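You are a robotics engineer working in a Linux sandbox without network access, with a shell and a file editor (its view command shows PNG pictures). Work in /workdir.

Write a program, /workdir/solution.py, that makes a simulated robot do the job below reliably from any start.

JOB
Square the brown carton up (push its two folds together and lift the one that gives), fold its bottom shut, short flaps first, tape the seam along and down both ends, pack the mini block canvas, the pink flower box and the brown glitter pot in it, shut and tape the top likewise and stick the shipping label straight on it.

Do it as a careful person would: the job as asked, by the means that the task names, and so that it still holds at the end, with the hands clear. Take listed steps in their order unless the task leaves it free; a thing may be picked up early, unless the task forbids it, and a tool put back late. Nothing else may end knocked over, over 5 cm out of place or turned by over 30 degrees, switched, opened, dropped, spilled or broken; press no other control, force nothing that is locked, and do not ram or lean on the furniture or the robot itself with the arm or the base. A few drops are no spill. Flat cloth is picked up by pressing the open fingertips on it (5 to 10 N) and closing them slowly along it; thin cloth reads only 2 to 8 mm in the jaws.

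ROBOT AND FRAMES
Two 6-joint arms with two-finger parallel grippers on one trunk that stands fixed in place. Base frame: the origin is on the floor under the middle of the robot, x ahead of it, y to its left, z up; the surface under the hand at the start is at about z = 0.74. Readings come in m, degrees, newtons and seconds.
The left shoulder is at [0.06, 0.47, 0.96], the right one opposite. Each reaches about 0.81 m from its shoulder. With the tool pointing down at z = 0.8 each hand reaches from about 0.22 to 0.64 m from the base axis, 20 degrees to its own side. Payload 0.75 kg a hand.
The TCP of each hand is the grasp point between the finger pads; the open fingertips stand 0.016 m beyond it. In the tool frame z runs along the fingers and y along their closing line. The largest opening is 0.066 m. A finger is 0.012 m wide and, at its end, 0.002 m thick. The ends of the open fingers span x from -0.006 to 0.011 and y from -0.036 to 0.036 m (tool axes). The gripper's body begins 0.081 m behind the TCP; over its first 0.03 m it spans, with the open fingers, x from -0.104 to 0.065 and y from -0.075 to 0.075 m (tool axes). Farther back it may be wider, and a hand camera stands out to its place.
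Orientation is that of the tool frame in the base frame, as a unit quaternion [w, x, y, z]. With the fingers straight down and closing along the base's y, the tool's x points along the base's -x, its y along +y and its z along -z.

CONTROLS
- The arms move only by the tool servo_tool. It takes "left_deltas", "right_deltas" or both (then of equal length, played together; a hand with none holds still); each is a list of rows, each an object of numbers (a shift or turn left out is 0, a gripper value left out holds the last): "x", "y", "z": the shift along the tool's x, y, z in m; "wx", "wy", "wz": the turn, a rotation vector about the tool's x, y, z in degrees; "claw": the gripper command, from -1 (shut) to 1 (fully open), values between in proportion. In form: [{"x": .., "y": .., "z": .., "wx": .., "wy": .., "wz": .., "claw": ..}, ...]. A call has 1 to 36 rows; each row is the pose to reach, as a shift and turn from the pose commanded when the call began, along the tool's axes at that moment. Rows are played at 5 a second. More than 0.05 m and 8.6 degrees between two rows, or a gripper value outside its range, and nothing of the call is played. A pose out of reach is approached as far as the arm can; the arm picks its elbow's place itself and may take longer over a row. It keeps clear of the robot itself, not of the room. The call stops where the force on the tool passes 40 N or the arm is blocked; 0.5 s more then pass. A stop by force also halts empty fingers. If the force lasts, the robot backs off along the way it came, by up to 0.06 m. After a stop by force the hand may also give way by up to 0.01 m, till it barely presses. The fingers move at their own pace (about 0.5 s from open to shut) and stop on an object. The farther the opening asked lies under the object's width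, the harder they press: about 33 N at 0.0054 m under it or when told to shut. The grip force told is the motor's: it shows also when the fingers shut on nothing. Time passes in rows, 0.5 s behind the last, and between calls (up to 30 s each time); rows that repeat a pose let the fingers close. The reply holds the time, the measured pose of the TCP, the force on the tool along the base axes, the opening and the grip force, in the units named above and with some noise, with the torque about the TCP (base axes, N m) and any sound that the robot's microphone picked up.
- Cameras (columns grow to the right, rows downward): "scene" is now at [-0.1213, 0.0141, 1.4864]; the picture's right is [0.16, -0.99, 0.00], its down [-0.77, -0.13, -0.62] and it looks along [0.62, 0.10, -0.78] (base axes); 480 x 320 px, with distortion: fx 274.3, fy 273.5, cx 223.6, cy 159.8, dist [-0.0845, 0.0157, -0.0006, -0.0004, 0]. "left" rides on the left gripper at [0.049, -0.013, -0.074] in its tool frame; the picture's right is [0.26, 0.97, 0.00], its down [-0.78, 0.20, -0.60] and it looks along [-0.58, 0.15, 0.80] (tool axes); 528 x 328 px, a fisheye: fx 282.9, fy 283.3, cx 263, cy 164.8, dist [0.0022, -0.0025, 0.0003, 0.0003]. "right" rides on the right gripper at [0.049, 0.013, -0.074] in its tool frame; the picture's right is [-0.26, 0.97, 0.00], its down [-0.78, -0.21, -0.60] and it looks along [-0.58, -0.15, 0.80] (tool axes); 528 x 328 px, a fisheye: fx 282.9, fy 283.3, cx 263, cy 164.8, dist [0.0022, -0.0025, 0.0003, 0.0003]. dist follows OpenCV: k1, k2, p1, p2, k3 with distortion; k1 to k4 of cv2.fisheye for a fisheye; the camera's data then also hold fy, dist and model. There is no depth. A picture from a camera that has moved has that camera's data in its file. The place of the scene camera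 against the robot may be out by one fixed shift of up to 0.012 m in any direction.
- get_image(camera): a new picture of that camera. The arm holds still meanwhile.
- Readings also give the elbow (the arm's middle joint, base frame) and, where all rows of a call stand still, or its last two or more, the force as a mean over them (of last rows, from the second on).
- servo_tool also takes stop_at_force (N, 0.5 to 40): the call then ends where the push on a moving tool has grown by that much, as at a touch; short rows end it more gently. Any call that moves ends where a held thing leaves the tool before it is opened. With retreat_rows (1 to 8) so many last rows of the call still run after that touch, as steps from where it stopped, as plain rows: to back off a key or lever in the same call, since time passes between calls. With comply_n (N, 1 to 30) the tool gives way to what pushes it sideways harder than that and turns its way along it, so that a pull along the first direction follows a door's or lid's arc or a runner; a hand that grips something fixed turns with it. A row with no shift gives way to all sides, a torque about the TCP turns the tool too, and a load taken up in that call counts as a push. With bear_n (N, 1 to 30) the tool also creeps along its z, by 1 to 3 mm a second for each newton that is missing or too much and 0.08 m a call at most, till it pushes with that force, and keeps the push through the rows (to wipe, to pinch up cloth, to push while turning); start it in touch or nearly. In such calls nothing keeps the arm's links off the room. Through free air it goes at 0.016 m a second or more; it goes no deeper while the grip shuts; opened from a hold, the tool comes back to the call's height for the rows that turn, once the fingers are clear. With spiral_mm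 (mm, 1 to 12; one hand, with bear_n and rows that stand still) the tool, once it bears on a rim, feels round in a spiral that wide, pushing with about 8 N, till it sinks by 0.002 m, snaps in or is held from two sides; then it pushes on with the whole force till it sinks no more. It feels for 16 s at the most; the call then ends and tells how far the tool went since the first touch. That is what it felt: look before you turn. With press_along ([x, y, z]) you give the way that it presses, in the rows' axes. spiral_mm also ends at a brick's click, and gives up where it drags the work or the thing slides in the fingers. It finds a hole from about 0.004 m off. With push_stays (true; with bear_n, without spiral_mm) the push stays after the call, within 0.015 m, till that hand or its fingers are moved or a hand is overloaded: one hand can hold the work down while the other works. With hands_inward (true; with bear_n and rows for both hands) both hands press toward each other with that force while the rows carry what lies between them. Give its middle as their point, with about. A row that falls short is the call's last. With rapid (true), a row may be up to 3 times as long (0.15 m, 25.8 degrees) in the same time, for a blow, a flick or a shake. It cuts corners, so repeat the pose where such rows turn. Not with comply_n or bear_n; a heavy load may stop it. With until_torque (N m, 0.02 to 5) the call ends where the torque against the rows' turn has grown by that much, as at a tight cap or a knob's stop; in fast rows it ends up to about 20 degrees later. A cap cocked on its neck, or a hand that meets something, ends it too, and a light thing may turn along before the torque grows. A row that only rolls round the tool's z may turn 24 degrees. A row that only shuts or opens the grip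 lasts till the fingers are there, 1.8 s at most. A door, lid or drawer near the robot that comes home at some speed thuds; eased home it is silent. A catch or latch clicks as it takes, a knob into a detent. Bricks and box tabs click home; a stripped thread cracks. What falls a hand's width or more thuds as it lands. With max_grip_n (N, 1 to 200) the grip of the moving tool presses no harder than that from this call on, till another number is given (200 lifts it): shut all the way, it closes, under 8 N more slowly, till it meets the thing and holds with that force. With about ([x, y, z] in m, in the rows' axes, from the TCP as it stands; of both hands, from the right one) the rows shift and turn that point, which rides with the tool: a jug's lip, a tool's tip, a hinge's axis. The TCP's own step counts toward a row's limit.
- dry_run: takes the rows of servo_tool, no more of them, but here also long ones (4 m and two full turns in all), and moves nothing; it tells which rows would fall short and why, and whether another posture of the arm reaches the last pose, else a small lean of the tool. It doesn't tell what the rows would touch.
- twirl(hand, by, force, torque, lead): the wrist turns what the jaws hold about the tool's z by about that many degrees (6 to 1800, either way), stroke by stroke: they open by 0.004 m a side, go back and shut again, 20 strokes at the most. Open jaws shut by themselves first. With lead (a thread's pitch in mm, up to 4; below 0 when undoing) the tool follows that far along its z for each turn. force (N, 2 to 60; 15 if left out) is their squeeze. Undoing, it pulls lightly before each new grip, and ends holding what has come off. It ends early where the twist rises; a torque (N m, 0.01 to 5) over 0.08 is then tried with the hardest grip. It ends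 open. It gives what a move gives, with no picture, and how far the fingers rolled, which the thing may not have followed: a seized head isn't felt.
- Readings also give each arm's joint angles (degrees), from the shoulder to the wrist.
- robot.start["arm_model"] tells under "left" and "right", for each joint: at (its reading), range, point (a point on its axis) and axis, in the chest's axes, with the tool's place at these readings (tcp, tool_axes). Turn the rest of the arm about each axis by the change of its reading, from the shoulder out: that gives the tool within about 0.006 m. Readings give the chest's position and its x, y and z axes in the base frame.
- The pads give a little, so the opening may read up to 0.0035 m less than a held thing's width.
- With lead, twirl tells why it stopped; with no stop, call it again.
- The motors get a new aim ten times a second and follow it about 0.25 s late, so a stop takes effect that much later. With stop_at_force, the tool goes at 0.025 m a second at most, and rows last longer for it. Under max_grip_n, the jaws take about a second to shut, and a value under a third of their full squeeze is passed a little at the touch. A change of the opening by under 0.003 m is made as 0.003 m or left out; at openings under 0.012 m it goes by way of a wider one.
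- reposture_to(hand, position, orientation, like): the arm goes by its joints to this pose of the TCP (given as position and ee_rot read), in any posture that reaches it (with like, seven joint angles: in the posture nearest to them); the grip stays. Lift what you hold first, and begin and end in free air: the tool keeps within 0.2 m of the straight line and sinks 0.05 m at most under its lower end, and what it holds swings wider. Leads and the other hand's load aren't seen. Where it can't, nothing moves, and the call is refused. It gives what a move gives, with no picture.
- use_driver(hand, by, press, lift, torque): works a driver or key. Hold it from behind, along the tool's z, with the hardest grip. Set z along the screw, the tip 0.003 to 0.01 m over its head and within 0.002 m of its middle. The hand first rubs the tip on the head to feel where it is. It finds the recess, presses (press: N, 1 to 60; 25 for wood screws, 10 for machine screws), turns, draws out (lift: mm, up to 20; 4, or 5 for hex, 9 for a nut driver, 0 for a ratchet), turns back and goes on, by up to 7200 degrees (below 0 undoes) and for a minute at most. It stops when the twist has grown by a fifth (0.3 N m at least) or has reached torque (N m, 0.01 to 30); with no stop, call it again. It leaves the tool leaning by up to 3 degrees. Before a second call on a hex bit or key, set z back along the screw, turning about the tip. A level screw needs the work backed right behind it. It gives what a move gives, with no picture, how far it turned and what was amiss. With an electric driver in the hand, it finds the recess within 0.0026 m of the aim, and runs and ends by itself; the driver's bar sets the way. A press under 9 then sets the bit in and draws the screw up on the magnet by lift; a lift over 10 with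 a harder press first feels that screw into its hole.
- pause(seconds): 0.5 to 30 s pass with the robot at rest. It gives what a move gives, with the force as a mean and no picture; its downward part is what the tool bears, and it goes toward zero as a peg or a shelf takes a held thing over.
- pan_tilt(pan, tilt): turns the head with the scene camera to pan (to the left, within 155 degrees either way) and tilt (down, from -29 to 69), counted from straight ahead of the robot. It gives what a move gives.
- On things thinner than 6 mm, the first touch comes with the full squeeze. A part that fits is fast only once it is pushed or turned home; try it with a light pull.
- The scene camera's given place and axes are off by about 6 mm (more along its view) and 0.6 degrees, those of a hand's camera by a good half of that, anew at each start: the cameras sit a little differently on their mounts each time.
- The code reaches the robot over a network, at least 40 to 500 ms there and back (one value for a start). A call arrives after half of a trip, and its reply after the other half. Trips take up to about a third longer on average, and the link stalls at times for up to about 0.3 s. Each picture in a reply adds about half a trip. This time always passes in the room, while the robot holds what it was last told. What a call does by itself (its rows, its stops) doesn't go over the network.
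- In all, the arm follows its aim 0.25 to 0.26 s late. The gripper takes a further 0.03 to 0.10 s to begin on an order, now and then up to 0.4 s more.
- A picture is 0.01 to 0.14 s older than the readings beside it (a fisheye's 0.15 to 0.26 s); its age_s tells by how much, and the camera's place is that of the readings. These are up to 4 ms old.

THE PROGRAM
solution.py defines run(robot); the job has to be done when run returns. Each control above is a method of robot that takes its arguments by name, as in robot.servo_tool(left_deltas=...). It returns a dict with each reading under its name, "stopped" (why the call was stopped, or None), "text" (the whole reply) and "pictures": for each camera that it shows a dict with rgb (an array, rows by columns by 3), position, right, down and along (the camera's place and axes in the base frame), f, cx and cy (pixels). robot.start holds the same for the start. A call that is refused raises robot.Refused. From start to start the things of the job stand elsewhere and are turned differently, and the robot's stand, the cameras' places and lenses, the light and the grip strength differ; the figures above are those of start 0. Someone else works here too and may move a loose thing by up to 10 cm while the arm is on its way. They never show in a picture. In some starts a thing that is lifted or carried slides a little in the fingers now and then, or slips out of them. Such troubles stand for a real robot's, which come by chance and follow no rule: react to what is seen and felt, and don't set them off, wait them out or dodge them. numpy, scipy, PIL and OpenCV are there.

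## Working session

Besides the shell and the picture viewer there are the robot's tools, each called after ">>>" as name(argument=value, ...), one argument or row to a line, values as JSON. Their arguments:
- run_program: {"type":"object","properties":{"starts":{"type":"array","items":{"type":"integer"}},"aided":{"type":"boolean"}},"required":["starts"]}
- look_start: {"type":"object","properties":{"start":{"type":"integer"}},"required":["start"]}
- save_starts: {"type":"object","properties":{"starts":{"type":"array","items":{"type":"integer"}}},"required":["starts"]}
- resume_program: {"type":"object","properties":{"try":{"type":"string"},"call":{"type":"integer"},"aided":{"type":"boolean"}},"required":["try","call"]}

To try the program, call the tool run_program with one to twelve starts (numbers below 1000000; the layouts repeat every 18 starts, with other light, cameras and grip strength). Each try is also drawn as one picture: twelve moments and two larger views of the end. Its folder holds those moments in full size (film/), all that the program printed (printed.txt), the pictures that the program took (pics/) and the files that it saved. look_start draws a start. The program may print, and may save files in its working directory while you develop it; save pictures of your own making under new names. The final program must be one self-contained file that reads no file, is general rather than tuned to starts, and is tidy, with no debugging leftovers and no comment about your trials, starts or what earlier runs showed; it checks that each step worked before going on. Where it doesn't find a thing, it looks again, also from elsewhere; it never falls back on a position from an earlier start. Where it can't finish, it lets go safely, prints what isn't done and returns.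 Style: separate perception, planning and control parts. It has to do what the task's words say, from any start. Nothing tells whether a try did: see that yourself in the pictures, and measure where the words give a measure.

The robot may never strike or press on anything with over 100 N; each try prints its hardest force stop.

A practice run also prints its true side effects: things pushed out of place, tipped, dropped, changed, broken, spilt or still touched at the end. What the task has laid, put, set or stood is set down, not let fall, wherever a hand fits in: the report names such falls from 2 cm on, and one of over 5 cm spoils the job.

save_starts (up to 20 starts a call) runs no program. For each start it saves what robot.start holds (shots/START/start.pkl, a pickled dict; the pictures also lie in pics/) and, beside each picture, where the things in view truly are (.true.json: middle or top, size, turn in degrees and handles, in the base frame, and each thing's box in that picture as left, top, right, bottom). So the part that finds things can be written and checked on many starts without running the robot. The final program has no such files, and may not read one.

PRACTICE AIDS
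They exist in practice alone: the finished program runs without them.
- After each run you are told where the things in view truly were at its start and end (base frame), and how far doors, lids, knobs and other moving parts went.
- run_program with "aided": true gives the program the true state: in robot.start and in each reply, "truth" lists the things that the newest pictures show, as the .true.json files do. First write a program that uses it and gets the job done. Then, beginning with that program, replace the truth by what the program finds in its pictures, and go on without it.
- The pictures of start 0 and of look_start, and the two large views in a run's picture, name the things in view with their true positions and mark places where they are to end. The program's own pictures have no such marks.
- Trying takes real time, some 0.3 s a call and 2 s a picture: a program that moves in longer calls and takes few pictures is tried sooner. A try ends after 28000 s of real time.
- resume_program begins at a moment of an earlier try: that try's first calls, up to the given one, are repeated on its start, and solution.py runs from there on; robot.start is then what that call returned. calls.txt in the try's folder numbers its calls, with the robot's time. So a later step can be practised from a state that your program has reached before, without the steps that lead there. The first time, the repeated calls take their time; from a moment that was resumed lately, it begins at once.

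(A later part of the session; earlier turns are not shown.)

```bash
cd /workdir && cat src/job.py
```

```text
# ======================================================================================
# The job
# ======================================================================================

# Where each hand's camera looks at the flat carton from, and how the hand is rolled, to show the errors of all joints.
CALIBRATION_EYES = {
    "right": [((0.27, -0.40, 1.03), 60), ((0.25, -0.32, 0.98), -60), ((0.24, -0.16, 0.99), 60), ((0.48, -0.21, 1.0), 30),
              ((0.45, -0.15, 1.04), -30), ((0.33, -0.25, 1.1), 0), ((0.42, -0.45, 0.98), 0), ((0.46, -0.45, 0.93), -60)],
    "left": [((0.32, 0.15, 0.99), -60), ((0.39, 0.09, 1.06), -60), ((0.23, 0.04, 1.0), -60), ((0.24, 0.01, 1.03), 60),
             ((0.34, 0.05, 1.0), 0), ((0.51, 0.10, 0.99), 30), ((0.42, 0.10, 0.95), -30), ((0.30, 0.10, 1.12), 90)]}
MIDDLE = vec(0.48, -0.15, TABLE)
TRIES = 5
MISHAPS = Trouble, ValueError, LookupError, cv2.error  # the latter come of pictures that show nothing to work on


class Worker:
    """Looks for things, and takes the hands along plans."""

    def __init__(self, robot):
        self.bot = Bot(robot)
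        self.planner = Planner(self.bot.arms)
        self.table, self.head, self.things = {}, np.zeros(6), {}

    @property
    def carton(self):
        return self.things[CARTON]

    def note(self, name, thing):
        self.things[name] = thing
        self.planner.things[name] = thing.blocks()
        return thing

    def shot(self, camera):
        view = self.bot.picture(camera)
        if camera in HANDS:
            return Shot(view.on_arm(self.bot.arms[camera]), self.table[camera])
        arms = [self.planner.body(hand, self.bot.posture(hand), self.bot.gap(hand)) for hand in HANDS]
        return Shot(view.moved(self.head), self.table[camera], arms)

    def spot(self, name, shot, span=0.12, turn=24):
        """The thing if the shot shows it, else None."""
        thing, score = locate(shot, self.things[name], span, turn)
        return self.note(name, thing) if score > 0.3 else None

    def find(self, name, span=0.12, turn=24):
        """Looks for a thing with the head, then with the hands out of the way, then with the hands' cameras."""
        if self.spot(name, self.shot("scene"), span, turn):
            return self.things[name]
        self.park()
        if self.spot(name, self.shot("scene"), max(span, 0.3), 90):
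            return self.things[name]
        for hand, x in itertools.product(HANDS, (0.3, 0.45)):
            pose = looking(hand, vec(x, 0.3 * SIDE[hand] - 0.1, 1.12), at_height(self.things[name].p, TABLE))
            if hand in self.table and self.planner.worth([leg(**{hand: pose})]) > 0:
                self.go(hand, [pose])
                pale = [self.things[other] for other in (LEAFLET, LABEL) if other != name and other in self.planner.things]
                found = self.spot(name, self.shot(hand).without(pale), 0.25, 90)
                self.park(hand)
                if found:
                    return found
        raise Trouble(f"the {name} is nowhere to be seen")

    def sure(self, thing, *rivals):
        """How far the head's picture shows a thing rather than any of its rivals."""
        shot = self.shot("scene").masked(thing.colour)
        return min(favours(shot, thing, rival) for rival in rivals)

    def recognise(self, *cartons):
        """Looks which of these the carton is like now. Their outlines are much alike, so in doubt it has the side up that it should."""
        shot, up = self.shot("scene"), getattr(self.carton, "up", None)
        fits = [locate(shot, carton, 0.12, 32) for carton in cartons]
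        return self.note(CARTON, max(fits, key=lambda fit: fit[1] + 0.06 * (up in ("front", "top") and fit[0].up == up))[0])

    def back_off(self, hand, *offsets):
        """Shifts a hand as far as it reaches."""
        with contextlib.suppress(Trouble):
            self.bot.shift(hand, *offsets, step=0.015)

    def lift_out(self):
        """If the right hand reaches down into the carton, takes it straight up out of it."""
        aim, box = self.bot.aim("right"), self.carton.blocks()[0]
        if aim.R[2, 2] < -0.85 and box.distance(aim.p[None])[0] < 0:
            if not len(self.planner.load["right"]):
                self.bot.grip("right", OPEN)
            self.back_off("right", Z * (corners(box)[:, 2].max() + 0.06 - aim.p[2]))

    def let_go(self):
        """Takes the empty hands off whatever they touch, and parks them."""
        hands = [hand for hand in HANDS if not len(self.planner.load[hand])]
        for hand in hands:
            if self.planner.clearance(hand, [self.bot.posture(hand)], OPEN) < 0.015:
                back = -self.bot.aim(hand).R[:, 2] * 0.03
                self.back_off(hand, back + Z * 0.005, back + Z * 0.06)
        self.park(*hands)

    def go(self, hand, poses):
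        """Takes the hand round all things to the first of the poses, in a posture that suits the others too."""
        bot, planner = self.bot, self.planner
        end, gap = planner.track(hand, poses, bot.posture(hand)).joints[0], poses[0].gap
        other = planner.body(OTHER[hand], bot.posture(OTHER[hand]), OPEN)
        bot.mind_wrist(hand)
        for again in range(6 if bot.arms[hand].margin(end) > -2 else 0):
            why = bot.travel(hand, planner.route(hand, bot.posture(hand), end, OPEN if gap is None else gap, other), gap)
            if not why and np.abs(bot.readings(hand) + bot.arms[hand].offset - end).max() < 8:
                return
            bot.resync(hand)
            if again % 2 and not bot.now["stopped"] and planner.clearance(hand, [bot.posture(hand), end], OPEN) > 0.06:
                with contextlib.suppress(Trouble):
                    bot.swing_to(hand, end)
        raise Trouble(f"the {hand} hand does not get to {np.round(poses[0].p, 2)}")

    def park(self, *hands):
        for hand in hands or HANDS:
            if np.linalg.norm(self.bot.aim(hand).p - HOME[hand].p) > 0.01:
                self.go(hand, [HOME[hand]])

    def approach(self, plan):
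        for hand, poses in joined(plan).items():
            self.go(hand, poses)

    def follow(self, plan, **options):
        """Takes the hands through the legs of a plan."""
        for ways, pace in plan:
            why = self.bot.move(**ways, **pace, **options)
            if why:
                raise Trouble(f"a hand was stopped ({why})")

    def choose(self, options, make, ignore=()):
        """The plan for the best of the options."""
        value, arguments = self.planner.best(options, make, ignore)
        if value < -0.5:
            raise Trouble("the hands have no room or no reach for it")
        return arguments

    def begin(self, name, make):
        """Brings the hands to the start of the plan make(thing), and returns the plan unless the thing has moved meanwhile."""
        for _ in range(4):
            old = self.find(name)
            self.approach(make(old))
            thing = self.spot(name, self.shot("scene")) or old
            if moved(old, thing) < 0.012:
                return make(thing)
            self.park()
        raise Trouble(f"the {name} keeps moving")


class Job(Worker):
    """The steps of the job; each ends with a check that it has worked."""

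    def __init__(self, robot):
        super().__init__(robot)
        self.slip = self.gun_home = self.taken = self.label_skew = None
        self.failures, self.gape, self.drift, self.pry = 0, 0.0, 0.0, 0.0

    def attempt(self, step, *arguments):
        """Does a step, and again after a failure, from hands that are empty and clear."""
        for self.failures in range(TRIES):
            try:
                return step(*arguments)
            except MISHAPS as trouble:
                last = trouble
                self.recover()
        raise last

    @property
    def aside(self):
        """Once a step has failed twice, it is aimed a little to either side."""
        return (0, 0, 0.007, -0.007, 0)[self.failures]

    def recover(self):
        for action in (self.withdraw_gun, self.lift_out, self.put_item_back, self.let_go, self.put_gun_back, self.park,
                       lambda: self.find(CARTON, 0.25, 56)):
            with contextlib.suppress(*MISHAPS):
                action()

    def look_round(self):
        """Finds the things on the table, and how the arms and the cameras are off."""
        self.bot.call("pan_tilt", pan=-10, tilt=48)
        self.planner.things["unseen"] = [Block.spanning((0.62, -1, 0), (1, 1, 1.0)), Block.spanning((0, -1, 0), (1, 1, 0.84))]
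        self.park()
        self.table["scene"] = table_colour([self.bot.picture("scene")])
        self.things = {CARTON: Flat(MIDDLE, 90), GUN: Gun.lying(MIDDLE - Y * 0.33, 0),
                       LABEL: Label(at_height(MIDDLE + Y * 0.3, Label.FED), 0), LEAFLET: Leaflet(MIDDLE + X * 0.18, 0)}
        self.things.update({name: Item(MIDDLE + Y * 0.25, 0, name) for name in ITEMS})
        self.spot(LEAFLET, self.shot("scene"), 0.22, 32)
        self.calibrate()
        shot = self.shot("scene")
        self.spot(LEAFLET, shot)
        for name in (GUN, LABEL) + ITEMS:
            if not self.spot(name, shot, 0.3, 90 if name in ITEMS else 60):
                self.find(name, 0.4, 90)
        del self.planner.things["unseen"]

    def calibrate(self):
        for _ in range(3):
            flat, views = self.find(CARTON, 0.26, 60), {hand: [] for hand in HANDS}
            for hand, eyes in CALIBRATION_EYES.items():
                for eye, roll in eyes:
                    pose = looking(hand, vec(*eye), flat.p, roll)
                    if self.planner.worth([leg(**{hand: pose})], ("unseen",)) > 0:
                        self.go(hand, [pose])
                        views[hand].append(self.bot.picture(hand))
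                self.park(hand)
                self.table[hand] = table_colour(views[hand])
            scene = Shot(self.bot.picture("scene"), self.table["scene"])
            if moved(flat, self.find(CARTON)) < 0.005:
                arms, head, fit = calibrate(flat, scene, {hand: [Shot(v, self.table[hand]) for v in views[hand]] for hand in HANDS})
                if fit > 0.55:
                    self.bot.arms.update(arms)
                    self.head = head
                    return
        raise Trouble("the cameras' pictures do not agree")

    def make_room(self):
        """Moves items that are in the way, and slides the flat carton to where both hands get at its folds."""
        for _ in range(4):
            flat = self.find(CARTON)
            goal, room = clearing(self.planner, flat, [self.find(name, turn=90) for name in ITEMS])
            blocking = [self.things[name] for name in ITEMS if leeway(self.things[name], *room) < 0.008]
            for item in sorted(blocking, key=lambda item: -item.p[1]):
                self.move_item("left", item.name, [(cost, p, yaw) for cost, p, yaw in OUT_OF_THE_WAY
                                                   if leeway(item._replace(p=p, yaw=yaw), *room) > 0.025])
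            if moved(flat, goal) > 0.01:
                self.drag_carton(goal)
            elif not blocking:
                return

    def drag_carton(self, goal):
        """One hand hardly turns the carton as it slides it, so for a turn both take part if they can."""
        turn = abs(wrap(goal.yaw - self.carton.yaw))
        options = [(lean / 100 + 0.5 * (turn > 12), lean, {"right": 0.0}) for lean in (0, 6, 12)]
        if turn > 12 and isinstance(self.carton, Flat):
            options += [(0, 12, {"left": spot, "right": spot - 0.23}) for spot in (0.13, 0.155)]
        how = self.choose(options, lambda *how: dragging(self.carton, goal, *how), (CARTON, "table"))
        self.follow(self.begin(CARTON, lambda carton: dragging(carton, goal, *how))[1:])
        self.note(CARTON, goal)
        self.park()
        self.find(CARTON)

    def take_item(self, hand, name, how_for):
        """Grips an item; how_for(item) tells how, and that is returned."""
        for _ in range(4):
            old = self.find(name, turn=90)
            how = how_for(old)
            self.approach(picking(hand, old, *how))
            item = self.spot(name, self.shot(hand), 0.035, 12)
            if item and moved(old, item) < 0.02:
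                self.follow(picking(hand, item, *how)[1:])
                self.bot.grip(hand, 0.0, 7, 8)
                if self.holds(hand, item):
                    grasp = grasp_of(item, *how)._replace(gap=None)
                    self.taken = hand, item, grasp
                    self.planner.load[hand] = (corners(item.blocks()[0]) - grasp.p) @ grasp.R
                    del self.planner.things[name]
                    return how
                self.release(hand)
            self.park(hand)
        raise Trouble(f"the {hand} hand gets no hold of the {name}")

    def holds(self, hand, item):
        return abs(self.bot.gap(hand) + 0.002 - item.size[1]) < 0.007

    def release(self, hand, rise=0.07):
        self.taken, self.planner.load[hand] = None, np.zeros((0, 3))
        self.bot.grip(hand, OPEN, 4)
        self.bot.shift(hand, Z * rise, step=0.018)

    def put_item_back(self):
        """If a hand was stopped with an item, sets that down where it was taken."""
        if self.taken:
            hand, item, grasp = self.taken
            if self.bot.gap(hand) > 0.02:
                self.go(hand, [shifted(grasp, Z * 0.048)])
                self.follow([leg(**{hand: grasp}, step=0.012, hold=2)])
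            self.note(item.name, item)
            self.release(hand)

    def move_item(self, hand, name, places):
        goals = []

        def how_for(item):
            value, (goal, *how) = moving(self.planner, hand, item, places)
            if value < -0.5:
                raise Trouble(f"the {hand} hand has no room or no reach for the {name}")
            goals.append(goal)
            return how

        how = self.take_item(hand, name, how_for)
        self.follow(carrying(hand, self.things[name], goals[-1], *how))
        self.note(name, goals[-1])
        self.release(hand)
        self.park(hand)

    def square(self):
        """Squares the carton up. After a failure it is first pressed flat again, and the right fold is met higher or lower."""
        if self.failures:
            self.gape = max(self.gape, 0.0022 * (self.carton.angle > 0))
            self.drag_carton(Flat(at_height(self.carton.p + Y * 0.03 * sin(self.carton.angle), TABLE), self.carton.yaw))
        self.make_room()
        gape = self.gape + (0, 0.0007, -0.0007, 0.002, 0)[self.failures]
        options = [(abs(spot) * 3 + k / 10, spot, SQUARING_GOAL + by)
                   for spot in (0, 0.02, -0.02, 0.035, -0.035) for k, by in enumerate((ZERO, Y * 0.015, -Y * 0.012, -X * 0.015))]
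        spot, goal = self.choose(options, lambda *how: squaring(self.carton, *how), ("table", CARTON))
        plan, flat = self.begin(CARTON, lambda flat: squaring(flat, spot, goal, gape=gape)), self.carton
        try:
< truncated lines 306-440 >
...lf.bot.bear("right")
            self.planner.load["right"] = np.zeros((0, 3))
        else:
            held = Gun.held(*slip)
            self.bot.bear("right", Gun.WEIGHT, held.at(Gun.CENTRE), held.at(Gun.ROLLER))
            self.planner.load["right"] = np.vstack([block.points(0.03) for block in held.blocks()])
            self.planner.things.pop(GUN, None)

    def look_at_gun(self):
        """Looks how the gun lies in the hand."""
        self.carry_gun(gun_slip(self.shot("scene"), self.bot.where("right"), self.slip))

    def has_gun(self, shot):
        """Whether the gun lies in the hand so that it can be worked with."""
        return self.slip[1] < 8 and seated(shot, self.bot.where("right"))

    def take_gun(self):
        for _ in range(5):
            old = self.find(GUN, turn=60)
            self.approach(taking_gun(old))
            gun = self.spot(GUN, self.shot("right"), 0.035, 12)
            if gun and moved(old, gun) < 0.02:
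                self.gun_home = self.gun_home or gun
                gun = gun.nudged(gun.R[:, 0] * ((old.p - gun.p) @ gun.R[:, 0] / 2 + 0.003))
                self.follow(taking_gun(gun)[1:])
                self.bot.shift("right", Z * np.clip((self.bot.now["right_ft_force"][2] - 8) / 2500, 0, 0.003))
                self.bot.grip("right", 0.0, 4)
                self.carry_gun(np.zeros(3))
                stopped = self.bot.shift("right", Z * 0.035, step=0.012, hold=1)
                self.look_at_gun()
                if not stopped and self.slip[0] < 0.009 and self.has_gun(self.shot("right")):
                    return
                self.lay_gun(gun)
            self.park("right")
        raise Trouble("the right hand gets no hold of the tape gun")

    def lay_gun(self, place):
        if self.bot.gap("right") > 0.01:
            self.approach(laying_down(place, *self.slip))
            self.look_at_gun()
            plan = laying_down(place, *self.slip)
            self.follow(plan[:2])
            self.carry_gun(None)
            self.follow(plan[2:], despite=SPRINGING)
            self.note(GUN, place)
        self.carry_gun(None)
        self.note(GUN, self.things[GUN])
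        self.bot.grip("right", 0.053, 3)
        self.back_off("right", Z * 0.1)

    def withdraw_gun(self):
        """If the hand was stopped with the gun at the carton, takes it off so far that the tape tears; the other hand holds on."""
        if self.slip is not None:
            s, z = self.roller()
            if abs(s) < END + 0.04 and -0.08 < z < 0.03:
                if not self.bot.push["left"].any():
                    with contextlib.suppress(Trouble):
                        self.follow(pressing_corner(self.carton))
                out = self.carton.along * np.sign(s)
                for by in (out * 0.03 * (z < 0), Z * (max(0.0, -z) + 0.06), Z * 0.03 - out * 0.13):
                    self.back_off("right", by)

    def put_gun_back(self):
        """Lays the gun where it lay; while the carton has yet to be turned over, no nearer to it than leaves room for that."""
        if self.slip is None:
            return
        aside = np.clip(self.gun_home.p[1] + 0.5, 0, 0.08) if self.carton.up == "bottom" else 0.0
        place = self.gun_home.nudged((0, -aside, 0))
        for _ in range(3):
            if self.slip is not None:
                self.lay_gun(place)
            self.park("right")
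            gun = self.find(GUN, turn=60)
            if apart(gun.p, place.p) < 0.03 and abs(wrap(gun.yaw - place.yaw)) < 18:
                return
            self.take_gun()
        raise Trouble("the tape gun is not back in its place")

    def roll(self, places, step=0.006):
        """Takes the gun's roller through places; returns what was heard meanwhile."""
        self.bot.listen()
        aimed = self.carton._replace(p=self.carton.at(0, -self.drift, 0))
        self.follow([leg(right=[rolling(aimed, Gun.held(*self.slip, self.pry), *place) for place in places], step=step, turn=4, hold=2)])
        return self.bot.listen()

    def gun_at(self, pose):
        return Gun.held(*self.slip, self.pry).placed(pose.p, pose.R)

    def roller(self):
        """How far along the seam and above the lid the gun's roller is, going by the arm's readings."""
        p = self.gun_at(self.bot.where("right")).at(Gun.ROLLER) - self.carton.at(0, 0, LID)
        return p @ self.carton.along, p[2]

    def steer(self):
        """Looks how far across the seam the roller is from where it is aimed, to allow for that from now on."""
        shot = self.shot("right")
        if self.roller()[1] > 0 and not self.has_gun(shot):
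            raise Trouble("the tape gun has slipped in the hand")
        aimed = (self.gun_at(self.bot.aim("right")).at(Gun.ROLLER) - self.carton.p) @ np.cross(self.carton.along, Z)
        seen = off_seam(shot, self.carton, self.gun_at(self.bot.where("right")))
        self.drift += np.clip(seen - aimed - self.drift, -0.012, 0.012)

    def roll_up(self):
        """Presses the roller on the right end until tape is heard to come off, and rolls up step by step.

        Where the gun gives, the hand follows up to keep its push.
        """
        heard = ""
        for way in ("touch", "insist", "climb"):
            for s, *rest in TAPE_WAY[way]:
                if way != "insist" or "rip" not in heard:
                    heard += self.roll([(s + np.clip(ROLLED + self.roller()[0] - 0.008, 0, 0.008), *rest)])
        return heard

    def roll_down(self):
        """Rolls down the left end step by step. Where the gun pries the jaws, the hand rolls against it to keep its push.

        That is done again until tape is heard to come off all the way, and from lower if the roller hung on the edge.
        """
        options = [(0, 18), (0.1, 22), (0.3, 26), (0.5, 30), (0.8, 34)]
        way = descent(*self.choose(options, lambda tilt: taping(self.carton, self.slip, tilt), (CARTON,)))
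        top = 0.0
        for again in range(4):
            if again:
                self.roll([(way[0][0], self.roller()[1], *way[0][2:])])
            places = [(s, min(z, top), *rest) for s, z, *rest in way]
            self.roll(places[:3])
            heard = ""
            for place in places[3:]:
                self.pry = np.clip(self.pry + np.clip((ROLLED - self.roller()[0]) / 0.0016, -2, 6), 0, MOST_PRY)
                heard += self.roll([place])
            if self.roller()[1] > -0.033:
                top = places[2][1] - 0.007
            elif again and "rip" in heard:
                return
            self.steer()

    def lay_tape(self):
        """Rolls tape up the right end, along the seam and down the left end, while the left hand holds the carton."""
        if not self.stayed(self.carton):
            raise Trouble("the carton has moved under the hand")
        self.approach(taping(self.carton, self.slip))
        self.pry = self.drift = 0.0
        self.roll(TAPE_WAY["hover"], 0.015)
        self.look_at_gun()
        self.steer()
        self.roll(TAPE_WAY["come"], 0.015)
        heard = self.roll_up()
        if (self.bot.where("right").p - self.bot.aim("right").p) @ self.carton.along > 0.025:
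            raise Trouble("the carton gives way to the tape gun")
        if "rip" not in heard + self.roll(TAPE_WAY["mount"]):
            raise Trouble("the tape does not stick")
        self.bot.shift("left", Z * 0.03 + self.carton.along * 0.015, step=0.01)
        self.follow([leg(left=holding_corner(self.carton, 0.03))])
        for place in TAPE_WAY["cross"]:
            self.steer()
            self.roll([place])
        self.look_at_gun()
        self.follow(pressing_corner(self.carton))
        self.steer()
        self.roll(TAPE_WAY["round"])
        self.roll_down()
        self.cut_tape()
        self.back_off("left", Z * 0.025 + self.carton.along * 0.02)
        self.park("left")

    def cut_tape(self):
        """Raises the gun's handle until its blade is heard to cut, and takes the gun away."""
        with contextlib.suppress(Trouble):
            for place in TAPE_WAY["cut"]:
                if "snap" in self.roll([place]):
                    break
        self.pry = self.drift = 0.0
        self.roll(TAPE_WAY["leave"], 0.015)

    def is_taped(self):
        """Whether the flaps stay shut, and tape shows all along the seam and on both ends."""
        carton, across = self.find(CARTON), np.cross(self.carton.along, Z)
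        shot = self.shot("scene")
        found = [taped(shot, np.array([carton.at(s, 0, LID) for s in np.linspace(-0.1, 0.1, 11)]), across)]
        for hand in HANDS:
            options = [(abs(far - 0.14) + abs(high - 0.06), far, high) for far in (0.14, 0.11, 0.17) for high in (0.06, 0.1, 0.14)]
            self.approach(at_tails(carton, hand, *self.choose(options, lambda *how: at_tails(carton, hand, *how))))
            tail = np.array([carton.at(SIDE[hand] * END, 0, LID - z) for z in np.arange(0.012, 0.08, 0.006)])
            found.append(taped(self.shot(hand), tail, across))
            self.park(hand)
        length = 7 if self.failures < 2 else 5
        return found[0].min() > 0.2 and all(tail[:2].min() > 0.35 and tail[:length].min() > 0.13 for tail in found[1:])

    def tape(self):
        self.straighten(TAPING)
        self.hold_shut()
        self.take_gun()
        self.lay_tape()
        self.put_gun_back()
        if not self.is_taped():
            raise Trouble("the tape is not all on")

    def is_packed(self, name):
        """Whether the right hand's camera sees an item in the carton."""
        carton = self.find(CARTON)
        self.approach(over_opening(carton))
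        shown = area_inside(self.shot("right"), carton, self.things[name].colour)
        self.park("right")
        return shown > 0.0018

    def free_item(self, name):
        """If the left hand has no room at an item, moves its nearest neighbour away; and takes it off the carton's place."""
        item, things = self.find(name, turn=90), self.planner.things
        if self.planner.best(grasp_options(item), lambda *how: picking("left", item, *how), (name,))[0] < 0.1:
            neighbours = [other for other in (CARTON, *ITEMS) if other != name and other in things]
            nearest = min(neighbours, key=lambda other: nearness(item.blocks(), things[other]))
            if nearest == CARTON:
                self.shift_carton("top", away_from(item))
            else:
                self.move_item("left", nearest, OUT_OF_THE_WAY)
        if nearness(item.blocks(), WORK_ROOM) < 0:
            self.move_item("left", name, OUT_OF_THE_WAY)

    def pack(self, name):
        """The left hand passes an item on by way of the table, and the right one sets it into the carton."""
        def how_for(item):
            turn = 15 - item.yaw if item.round else 180 * round((15 - item.yaw) / 180)
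            return self.choose([(0, turn, STOWING_LEAN)], lambda *how: picking("right", item, *how), ITEMS)

        if self.failures:
            if self.is_packed(name):
                self.planner.things.pop(name, None)
                return
            self.free_item(name)
        self.straighten(PACKING)
        for other in ITEMS:
            if other != name and other in self.planner.things and nearness(self.find(other, turn=90).blocks(), RELAY_ROOM) < 0:
                self.move_item("left", other, OUT_OF_THE_WAY)
        self.move_item("left", name, relays(self.planner, self.things[name]))
        self.take_item("right", name, how_for)
        start = self.bot.aim("right")
        self.follow([leg(right=shifted(start, Z * 0.04), step=0.012),
                     leg(right=start._replace(p=at_height(start.p, self.carton.p[2] + LEGS + 0.06)))])
        plan = stowing(self.find(CARTON), self.things[name], self.aside)
        self.follow(plan)
        self.release("right", (plan[0].ways["right"][0].p - self.bot.aim("right").p)[2])
        if not self.is_packed(name):
            raise Trouble(f"the {name} is not seen in the carton")

    def grip_label(self, skew):
        """Grips the label's free end; less far in if the jaws have caught the feeder's edge as well."""
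        self.follow(self.begin(LABEL, lambda label: taking_label(label, skew))[1:2])
        for bite in LABEL_BITES:
            self.follow(taking_label(self.things[LABEL], skew, bite)[2:3], despite=SPRINGING)
            self.bot.grip("left", 0.0, 4)
            if self.bot.gap("left") < 0.0022:
                return self.things[LABEL]
            self.bot.grip("left", 0.018)
        raise Trouble("the jaws do not get the label alone")

    def take_label(self):
        self.straighten(LABELLING)
        label = self.find(LABEL)
        skew, = self.choose([(k / 10, -7.5 * k) for k in range(6)], lambda skew: taking_label(label, skew), (LABEL,))
        label = self.grip_label(skew)
        self.follow(taking_label(label, skew)[3:], despite=SPRINGING)
        if locate(self.shot("scene"), label, 0.02, 8)[1] > 0.3:
            raise Trouble("the label is still on its feeder")
        self.label_skew, hand = skew, self.bot.aim("left")
        self.planner.load["left"] = np.array([heading(label.yaw) * far + heading(label.yaw + 90) * side - Z * sag for side in (-0.04, 0.04)
                                              for far, sag in ((0.05, 0.03), (0.1, 0.0), (0.08, 0.07))]) @ hand.R

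    def stick_label(self):
        if self.label_skew is not None:
            plan = self.begin(CARTON, lambda carton: labelling(label_on(carton), self.label_skew))
            self.label_skew, self.planner.load["left"] = None, np.zeros((0, 3))
            self.follow(plan, despite=SPRINGING)
        self.park()
        carton = self.find(CARTON)
        self.note(LABEL, label_on(carton))
        label = self.spot(LABEL, self.shot("scene"), 0.04, 20)
        if not label or abs(wrap(label.yaw - carton.yaw)) > 6:
            raise Trouble("the label is not seen straight on the carton")

    def steps(self):
        """Each step: what it is called, its method and its arguments."""
        def shutting(end):
            return [(f"fold the short {end} flaps", self.fold_short_flaps), (f"fold the long {end} flaps", self.fold_long_flaps),
                    (f"tape the {end}", self.tape)]

        return [("find the things", self.look_round), ("square the carton up", self.square),
                ("stand it bottom up", self.turn_up, "bottom"), *shutting("bottom"), ("turn it over", self.turn_up, "top"),
                *((f"pack the {name}", self.pack, name) for name in ITEMS), *shutting("top"),
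                ("take the label", self.take_label), ("stick the label on", self.stick_label)]


def run(robot):
    job = Job(robot)
    steps = job.steps()
    for k, (_, *step) in enumerate(steps):
        try:
            job.attempt(*step)
        except MISHAPS as trouble:
            print(f"Stopped, because {trouble}. Not done: " + ", ".join(words for words, *_ in steps[k:]) + ".")
            return
    print("The job is done.")
```

```bash
cd /workdir && sed -n 304,442p src/job.py
```

```text
        plan, flat = self.begin(CARTON, lambda flat: squaring(flat, spot, goal, gape=gape)), self.carton
        try:
            self.follow(plan[:1])
            lifts = [self.feel_table(hand, plan[1].ways[hand][0]) for hand in HANDS]
            self.open_up(flat, squaring(flat, spot, goal, lifts, gape)[2:])
            self.note(CARTON, Carton.opened(goal, 90, 88))
        finally:
            self.let_go()
            self.recognise(flat, *(Carton.opened(goal, 90, angle) for angle in range(15, 101, 8)))
        if self.carton.angle < 68:
            raise Trouble("the carton does not stay square")

    def open_up(self, flat, plan):
        try:
            self.follow(plan[:3], despite=STRAINING)
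            if self.sure(Carton.opened(flat.fold, flat.yaw, 30), tilted(flat, 12), flat) < 0.1:
                raise Trouble("the right fold does not give")
            self.follow(plan[3:], despite=STRAINING)
        except Trouble:
            self.back_off("left", Z * 0.005, heading(flat.yaw) * 0.04 + Z * 0.05)
            self.follow(unhooking(self.bot.aim("right"), flat.yaw), despite=SPRINGING)
            raise

    def feel_table(self, hand, pose):
        """How much higher than reckoned the table is for a hand that should just touch it in this pose."""
        self.follow([leg(**{hand: shifted(pose, Z * 0.01)}, step=0.012, hold=2)])
        force = self.bot.now[hand + "_ft_force"][2]
        for z in np.arange(0.006, -0.012, -0.002):
            self.follow([leg(**{hand: shifted(pose, Z * z)}, hold=1)])
            rise = self.bot.now[hand + "_ft_force"][2] - max(force, 3)
            if rise > 7:
                return max(self.bot.where(hand).p[2] - pose.p[2], z + rise / 4500)
        raise Trouble(f"the {hand} hand does not feel the table")

    def shift_carton(self, up, site, least=-0.5):
        """Lifts the carton by its ends and sets it down at a site, with that side up; not if that is worth less than least."""
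        carton = self.find(CARTON)
        value, (goal, *how) = best_hug(self.planner, carton, up, site)
        if value < least:
            return False
        plan = self.begin(CARTON, lambda carton: hugging(carton, goal, *how))
        try:
            self.follow(plan)
            self.note(CARTON, goal)
        finally:
            self.let_go()
            self.recognise(goal, carton._replace(angle=90))
        return True

    def turn_over(self):
        """Gives the carton a quarter turn; if the hands hardly reach for that, they first bring it to a better place."""
        up = NEXT_UP[self.carton.up]
        site = LYING if up == "front" else FOLDING
        if self.shift_carton(up, site, 0.2):
            return
        if up == "front":
            self.shift_carton("bottom", FOLDING)
        elif apart(self.carton.p, LYING_SPOT) > 0.04:
            self.drag_carton(Carton.resting(LYING_SPOT, 92, self.carton.up, self.carton.angle, self.carton.flaps))
        if not self.shift_carton(up, site):
            raise Trouble("the hands have no room or no reach to turn the carton over")

    def turn_up(self, up):
        for _ in range(5):
            if self.carton.up != up:
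                self.turn_over()
        if self.carton.up != up:
            raise Trouble("the carton does not turn over")

    def straighten(self, site):
        """Brings the carton to a site, which also squares it, unless it stands square and near there with the site's plans in reach."""
        carton = self.find(CARTON)
        astray = min(apart(carton.p, place) for place in site.places) > 0.04
        if astray or abs(carton.angle - 90) > 5 or suitability(self.planner, carton, site) < 0.35:
            self.shift_carton(carton.up, site)

    def stayed(self, carton):
        """Whether the carton is still where it was, as it is if its flaps gave way to the hands."""
        return moved(carton, self.find(CARTON)) < 0.03

    def short_flaps(self):
        return dict(zip(HANDS, self.carton.flaps[self.carton.upper, "short"]))

    def note_short_flap(self, side, angle):
        return self.note(CARTON, self.carton.folded("short", *{**self.short_flaps(), side: angle}.values()))

    def push_short_flap(self, side):
        """Pushes a short flap in; where it jams, the carton shears or slides instead."""
        self.follow(self.begin(CARTON, lambda carton: folding_short(carton, side)), despite=SPRINGING)
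        old = self.note_short_flap(side, 45)
        carton = self.recognise(*(old._replace(angle=angle) for angle in ((60, 75, 90, 105, 120) if old.limp else [90])))
        if moved(old, carton) > 0.04 or abs(carton.angle - 89) > 5:
            self.note_short_flap(side, 0)
            raise Trouble(f"the {side} short flap does not give")
        self.note(CARTON, carton._replace(angle=90))
        self.note_short_flap(side, 55)

    def fold_short_flaps(self):
        """Pushes each short flap in and creases it, unless that has been done."""
        self.straighten(FOLDING)
        for side in HANDS:
            if self.short_flaps()[side] < 50:
                self.push_short_flap(side)
        self.park("left")
        for side in reversed(HANDS):
            if self.short_flaps()[side] < 90:
                self.follow(self.begin(CARTON, lambda carton: creasing(carton, SIDE[side]))[1:], despite=SPRINGING)
                self.note_short_flap(side, 96)
        self.park()
        carton, shot = self.find(CARTON), self.shot("scene")
        angles = [short_flap_angle(shot, carton, SIDE[side]) for side in HANDS]
        if min(angles) < 85 and self.failures < 2:
            self.note(CARTON, carton.folded("short", *angles))
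            raise Trouble("a short flap does not stay folded")

    def fold_long_flaps(self):
        self.straighten(TAPING)
        self.follow(self.begin(CARTON, folding_long)[1:], despite=SPRINGING)
        old = self.note(CARTON, self.carton.folded("long", 48, 48))
        self.park()
        carton = self.find(CARTON)
        doubt = 0.3 * (moved(old, carton) > 0.03)
        if self.sure(carton, carton.folded("long", 0, 48), carton.folded("long", 0, 0)) < doubt:
            self.note(CARTON, carton.folded("long", 0, 0))
            raise Trouble("the long flaps are not folded in")

    def hold_shut(self):
        self.follow(self.begin(CARTON, pressing_shut))
        if self.bot.where("left").p[2] - self.bot.aim("left").p[2] > 0.01:
            raise Trouble("the long flaps do not go down")
        self.note(CARTON, self.carton.folded("long", 90, 90))

    def carry_gun(self, slip):
        """Takes note of how the gun has slipped in the right hand, or with None that it has left it."""
        self.slip = slip
        if slip is None:
            self.bot.bear("right")
            self.planner.load["right"] = np.zeros((0, 3))
        else:
```

```bash
cd /workdir && cat src/things.py
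```

```text
# ======================================================================================
# The things of the job
# ======================================================================================

LENGTH, WIDTH, HEIGHT, FLAP, BOARD = 0.22, 0.16, 0.111, 0.08, 0.0035
END = LENGTH / 2 + BOARD  # from the carton's middle to the outside of an end wall
FLANK = WIDTH / 2 + BOARD
LID = HEIGHT / 2 + BOARD  # ... to the outside of its shut flaps
LEGS = HEIGHT / 2 + FLAP  # ... to the edge of its open long flaps
SHORT_HINGE, LONG_HINGE = HEIGHT / 2 - BOARD, HEIGHT / 2
CORNERS = np.array(list(itertools.product((-1.0, 1.0), repeat=3)))


def corners(block):
    return block.centre + CORNERS * block.half @ block.axes.T


def disc(centre, radius, count=20):
    turns = np.linspace(0, 2 * np.pi, count, endpoint=False)
    return centre + radius * np.column_stack([np.cos(turns), np.sin(turns), 0 * turns])


def cylinder(x, y, radius, low, high):
    return np.vstack([disc(vec(x, y, low), radius), disc(vec(x, y, high), radius)])


class Placed(namedtuple("Placed", "p yaw")):
    """Where a thing stands and how it is turned."""

    @property
    def R(self):
        return rot(Z, self.yaw)

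    def at(self, points):
        return self.p + np.asarray(points, float) @ self.R.T

    def nudged(self, x):
        return Placed(self.p + vec(x[0], x[1], 0), self.yaw + x[2])


class Carton(namedtuple("Carton", "p axes angle flaps")):
    """The carton as a tube with flaps.

    Its axes point to the left end wall, to the back wall and to the top. The angle is that between
    the front wall and the left one: nearly 0 when it is flat. Flaps maps (end, kind) to the degrees
    that the two of a pair are folded in, the left or back one first, with end 1 for the top and -1 for the bottom.
    """
    colour = "card"

    @classmethod
    def resting(cls, p, yaw, up, angle=90.0, flaps=None):
        """On the table, with the back wall up (up: "back" or "front") or an end up ("top" or "bottom")."""
        flaps = flaps or {(end, kind): (0, 0) for end in (1, -1) for kind in ("short", "long")}
        a = heading(yaw)
        n = {"back": Z, "front": -Z, "top": np.cross(Z, a), "bottom": np.cross(a, Z)}[up]
        down = {"top": -1, "bottom": 1}.get(up)
        rise = WIDTH / 2 * sin(angle) + BOARD if down is None else LID if min(flaps[down, "long"]) > 45 else LEGS
        return cls(at_height(p, TABLE + rise), np.column_stack([a, n, np.cross(a, n)]), angle, flaps)

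    @property
    def along(self):
        return self.axes[:, 0]

    @property
    def yaw(self):
        return bearing(self.along)

    @property
    def up(self):
        """Which of its sides is up."""
        n, u = self.axes[2, 1:]
        return ("back" if n > 0 else "front") if abs(n) > abs(u) else ("top" if u > 0 else "bottom")

    @property
    def fold(self):
        """The middle of the left fold, on which it lies when its back is up."""
        return at_height(self.p + self.along * (LENGTH + WIDTH * cos(self.angle)) / 2, TABLE)

    @classmethod
    def opened(cls, fold, yaw, angle):
        """Lying on its front wall with its left fold there."""
        return cls.resting(fold - heading(yaw) * (LENGTH + WIDTH * cos(angle)) / 2, yaw, "back", angle)

    @property
    def upper(self):
        return 1 if self.up == "top" else -1

    @property
    def limp(self):
        """Whether there are no folded flaps yet to keep it square."""
        return min(self.flaps[-1, "short"]) < 50

    def folded(self, kind, *degrees):
        return self._replace(flaps={**self.flaps, (self.upper, kind): degrees})

    def nudged(self, x):
        """Shifted by x[:2], turned by x[2] and with its angle changed by x[3], if that is given."""
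        return Carton.resting(self.p + vec(x[0], x[1], 0), self.yaw + x[2], self.up,
                              self.angle + (x[3] if len(x) > 3 else 0), self.flaps)

    def at(self, s, n, z):
        """A point of the standing carton: along its seam, across it away from the robot, and above its middle."""
        return self.p + self.along * s + np.cross(self.along, Z) * n + Z * z

    def walls(self):
        """For each wall: its kind, which of the two it is, its middle, its direction, its outward normal and its length."""
        a, n, _ = self.axes.T
        slant, out = n * sin(self.angle) - a * cos(self.angle), a * sin(self.angle) + n * cos(self.angle)
        for which, s in enumerate((1, -1)):
            yield "long", which, self.p + slant * s * WIDTH / 2 + n * s * BOARD / 2, a, n * s, LENGTH
            yield "short", which, self.p + a * s * LENGTH / 2 + out * s * BOARD / 2, slant, out * s, WIDTH

    def panels(self):
        u, blocks = self.axes[:, 2], []
        for kind, which, middle, way, out, length in self.walls():
            hinge = LONG_HINGE if kind == "long" else SHORT_HINGE
            blocks.append(Block(middle, np.column_stack([way, out, u]), vec(length / 2 + BOARD / 2, BOARD / 2, hinge)))
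            for end in (1, -1):
                fold = self.flaps[end, kind][which]
                reach, face = u * end * cos(fold) - out * sin(fold), out * cos(fold) + u * end * sin(fold)
                blocks.append(Block(middle + u * end * hinge + reach * FLAP / 2, np.column_stack([way, face, reach]),
                                    vec(length / 2 - 0.003, BOARD / 2, FLAP / 2)))
        return blocks

    def solids(self):
        return [corners(block) for block in self.panels()]

    def blocks(self):
        local = (np.vstack(self.solids()) - self.p) @ self.axes
        return [Block.spanning(local.min(0), local.max(0)).placed(self.p, self.axes)]


class Flat(Placed):
    """The flat carton, by the middle of its outline on the table; its x axis points to the left fold."""
    FOLD, CREASE, HIGH, LOW = (LENGTH + WIDTH) / 2, (LENGTH - WIDTH) / 2, 0.0128, 0.0073
    colour, angle = "card", 0.0

    @property
    def fold(self):
        return self.at((self.FOLD, 0, 0))

    def nudged(self, x):
        return Flat(*super().nudged(x))

    def solids(self):
        def sheet(near, far, half, heights):
            return self.at([(x, y, z) for x, top in zip((near, far), heights) for y in (-half, half) for z in (top - BOARD, top)])
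        wall, flap, legs = self.FOLD + 0.0005, self.FOLD - 0.0026, LEGS + 0.0008
        level, sloping = (self.HIGH, self.HIGH), (self.HIGH, self.LOW)
        return [sheet(-flap, self.CREASE, legs, level), sheet(-wall, self.CREASE, LONG_HINGE, level),
                sheet(self.CREASE, flap, legs - BOARD, sloping), sheet(self.CREASE, wall, SHORT_HINGE, sloping),
                sheet(-self.CREASE, flap, legs, (BOARD, BOARD))]

    def creases(self):
        """The ends of the lines that show on its upper side."""
        lines = [((self.CREASE, -0.13, self.HIGH - 0.0005), (self.CREASE, 0.13, self.HIGH - 0.0005))]
        for s in (1, -1):
            lines.append(((-self.FOLD, s * LONG_HINGE, self.HIGH), (self.CREASE, s * LONG_HINGE, self.HIGH)))
            lines.append(((self.CREASE, s * SHORT_HINGE, self.HIGH), (self.FOLD, s * SHORT_HINGE, self.LOW)))
        return self.at(lines)

    def blocks(self):
        return [Block.spanning((-self.FOLD, -LEGS, 0), (self.FOLD, LEGS, self.HIGH)).placed(self.p, self.R)]


def tilted(flat, degrees):
    """The flat carton with its right fold raised, if it does not give."""
    R, carton = rot(heading(flat.yaw + 90), degrees), Carton.opened(flat.fold, flat.yaw, 2)
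    return carton._replace(p=flat.fold + R @ (carton.p - flat.fold), axes=R @ carton.axes)


class Item(namedtuple("Item", "p yaw name")):
    """One of the things to be packed, with its length along yaw."""
    SIZES = {"mini block canvas": (0.0795, 0.0555, 0.0255), "pink flower box": (0.0895, 0.052, 0.0335),
             "brown glitter pot": (0.0515, 0.0515, 0.04)}

    @property
    def colour(self):
        return dict(zip(self.SIZES, ("teal", "pink", "orange")))[self.name]

    @property
    def size(self):
        return vec(*self.SIZES[self.name])

    @property
    def round(self):
        return self.name.endswith("pot")

    def nudged(self, x):
        return self._replace(p=self.p + vec(x[0], x[1], 0), yaw=self.yaw + x[2])

    def blocks(self):
        return [Block(self.p + Z * self.size[2] / 2, rot(Z, self.yaw), self.size / 2)]

    def solids(self):
        """What shows its colour: all of a block, the lid of the pot."""
        length, _, height = self.size
        return [self.p + cylinder(0, 0, length / 2, height - 0.0135, height)] if self.round else [corners(self.blocks()[0])]


class Gun(namedtuple("Gun", "p R")):
    """The tape gun by its middle. Its x axis runs from the handle to the roller; z is up when it lies on the table."""
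    LYING = TABLE + 0.029
    HANDLE = Block.spanning((-0.151, -0.029, -0.0145), (-0.023, -0.0078, 0.0135))
    HUB, ROLL = disc(vec(0.0365, 0.008, 0.0245), 0.038), cylinder(0.036, 0.007, 0.053, -0.025, 0.025)
    ROLLER, GRIP, CENTRE = vec(0.14, -0.051, 0), vec(-0.04, -0.0184, -0.0085), vec(0.03, -0.005, 0)
    BLOCKS = (HANDLE, Block.spanning((-0.017, -0.025, -0.029), (0.089, 0.039, 0.026)),
              Block.spanning((0.004, -0.046, -0.029), (0.068, 0.06, 0.026)),
              Block.spanning((0.07, -0.064, -0.029), (0.153, -0.015, 0.026)))
    WEIGHT = 4.0
    LEAN = 35  # of the fingers on its handle, so that the handle's tail rests against the hand's camera
    colour = "red"

    @classmethod
    def lying(cls, p, yaw):
        return cls(at_height(p, cls.LYING), rot(Z, yaw))

    @property
    def yaw(self):
        return bearing(self.R[:, 0])

    def at(self, points):
        return self.p + points @ self.R.T

    def nudged(self, x):
        return Gun(self.p + vec(x[0], x[1], 0), rot(Z, x[2]) @ self.R)

    @classmethod
    def held(cls, slide=0.0, droop=0.0, turn=0.0, pry=0.0):
        """In the frame of the hand that holds it, after it has slid forwards, sunk with its nose, turned and pried the jaws."""
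        R = rot(Z, pry) @ tool(0, cls.LEAN + droop).T @ rot(Z, turn)
        return cls(R @ (X * slide - cls.GRIP), R)

    def placed(self, p, R):
        return Gun(p + R @ self.p, R @ self.R)

    def solids(self):
        """Its red parts."""
        return [self.at(corners(self.HANDLE)), self.at(self.HUB)]

    def blocks(self):
        return [block.placed(self.p, self.R) for block in self.BLOCKS]


class Label(Placed):
    """The shipping label by its middle; its length runs along yaw, away from the end that stands off its feeder."""
    HALF, FED = vec(0.057, 0.038, 0), TABLE + 0.075
    colour = "white"

    def nudged(self, x):
        return Label(*super().nudged(x))

    def solids(self):
        return [self.at(CORNERS[::2] * self.HALF)]

    def blocks(self):
        """Its feeder, and its end that stands off that."""
        return [Block.spanning(low, high).placed(self.p, self.R)
                for low, high in (((-0.034, -0.06, -0.075), (0.086, 0.06, 0)), ((-0.057, -0.038, -0.012), (0, 0.038, 0)))]


class Leaflet(Placed):
    """The board with the instructions, by the middle of its foot; it leans back along yaw."""
    HALF, HIGH, BACK = 0.21, 0.265, 0.095
    colour = "board"

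    def nudged(self, x):
        return Leaflet(*super().nudged(x))

    def solids(self):
        return [self.at([(x, y, z) for x, z in ((0, 0), (self.BACK, self.HIGH)) for y in (-self.HALF, self.HALF)])]

    def blocks(self):
        slope = math.degrees(math.atan2(self.BACK, self.HIGH))
        board = Block.spanning((0, -self.HALF, 0), (0.1, self.HALF, self.HIGH / cos(slope)))
        return [board.placed(self.p, self.R @ rot(Y, slope))]
```

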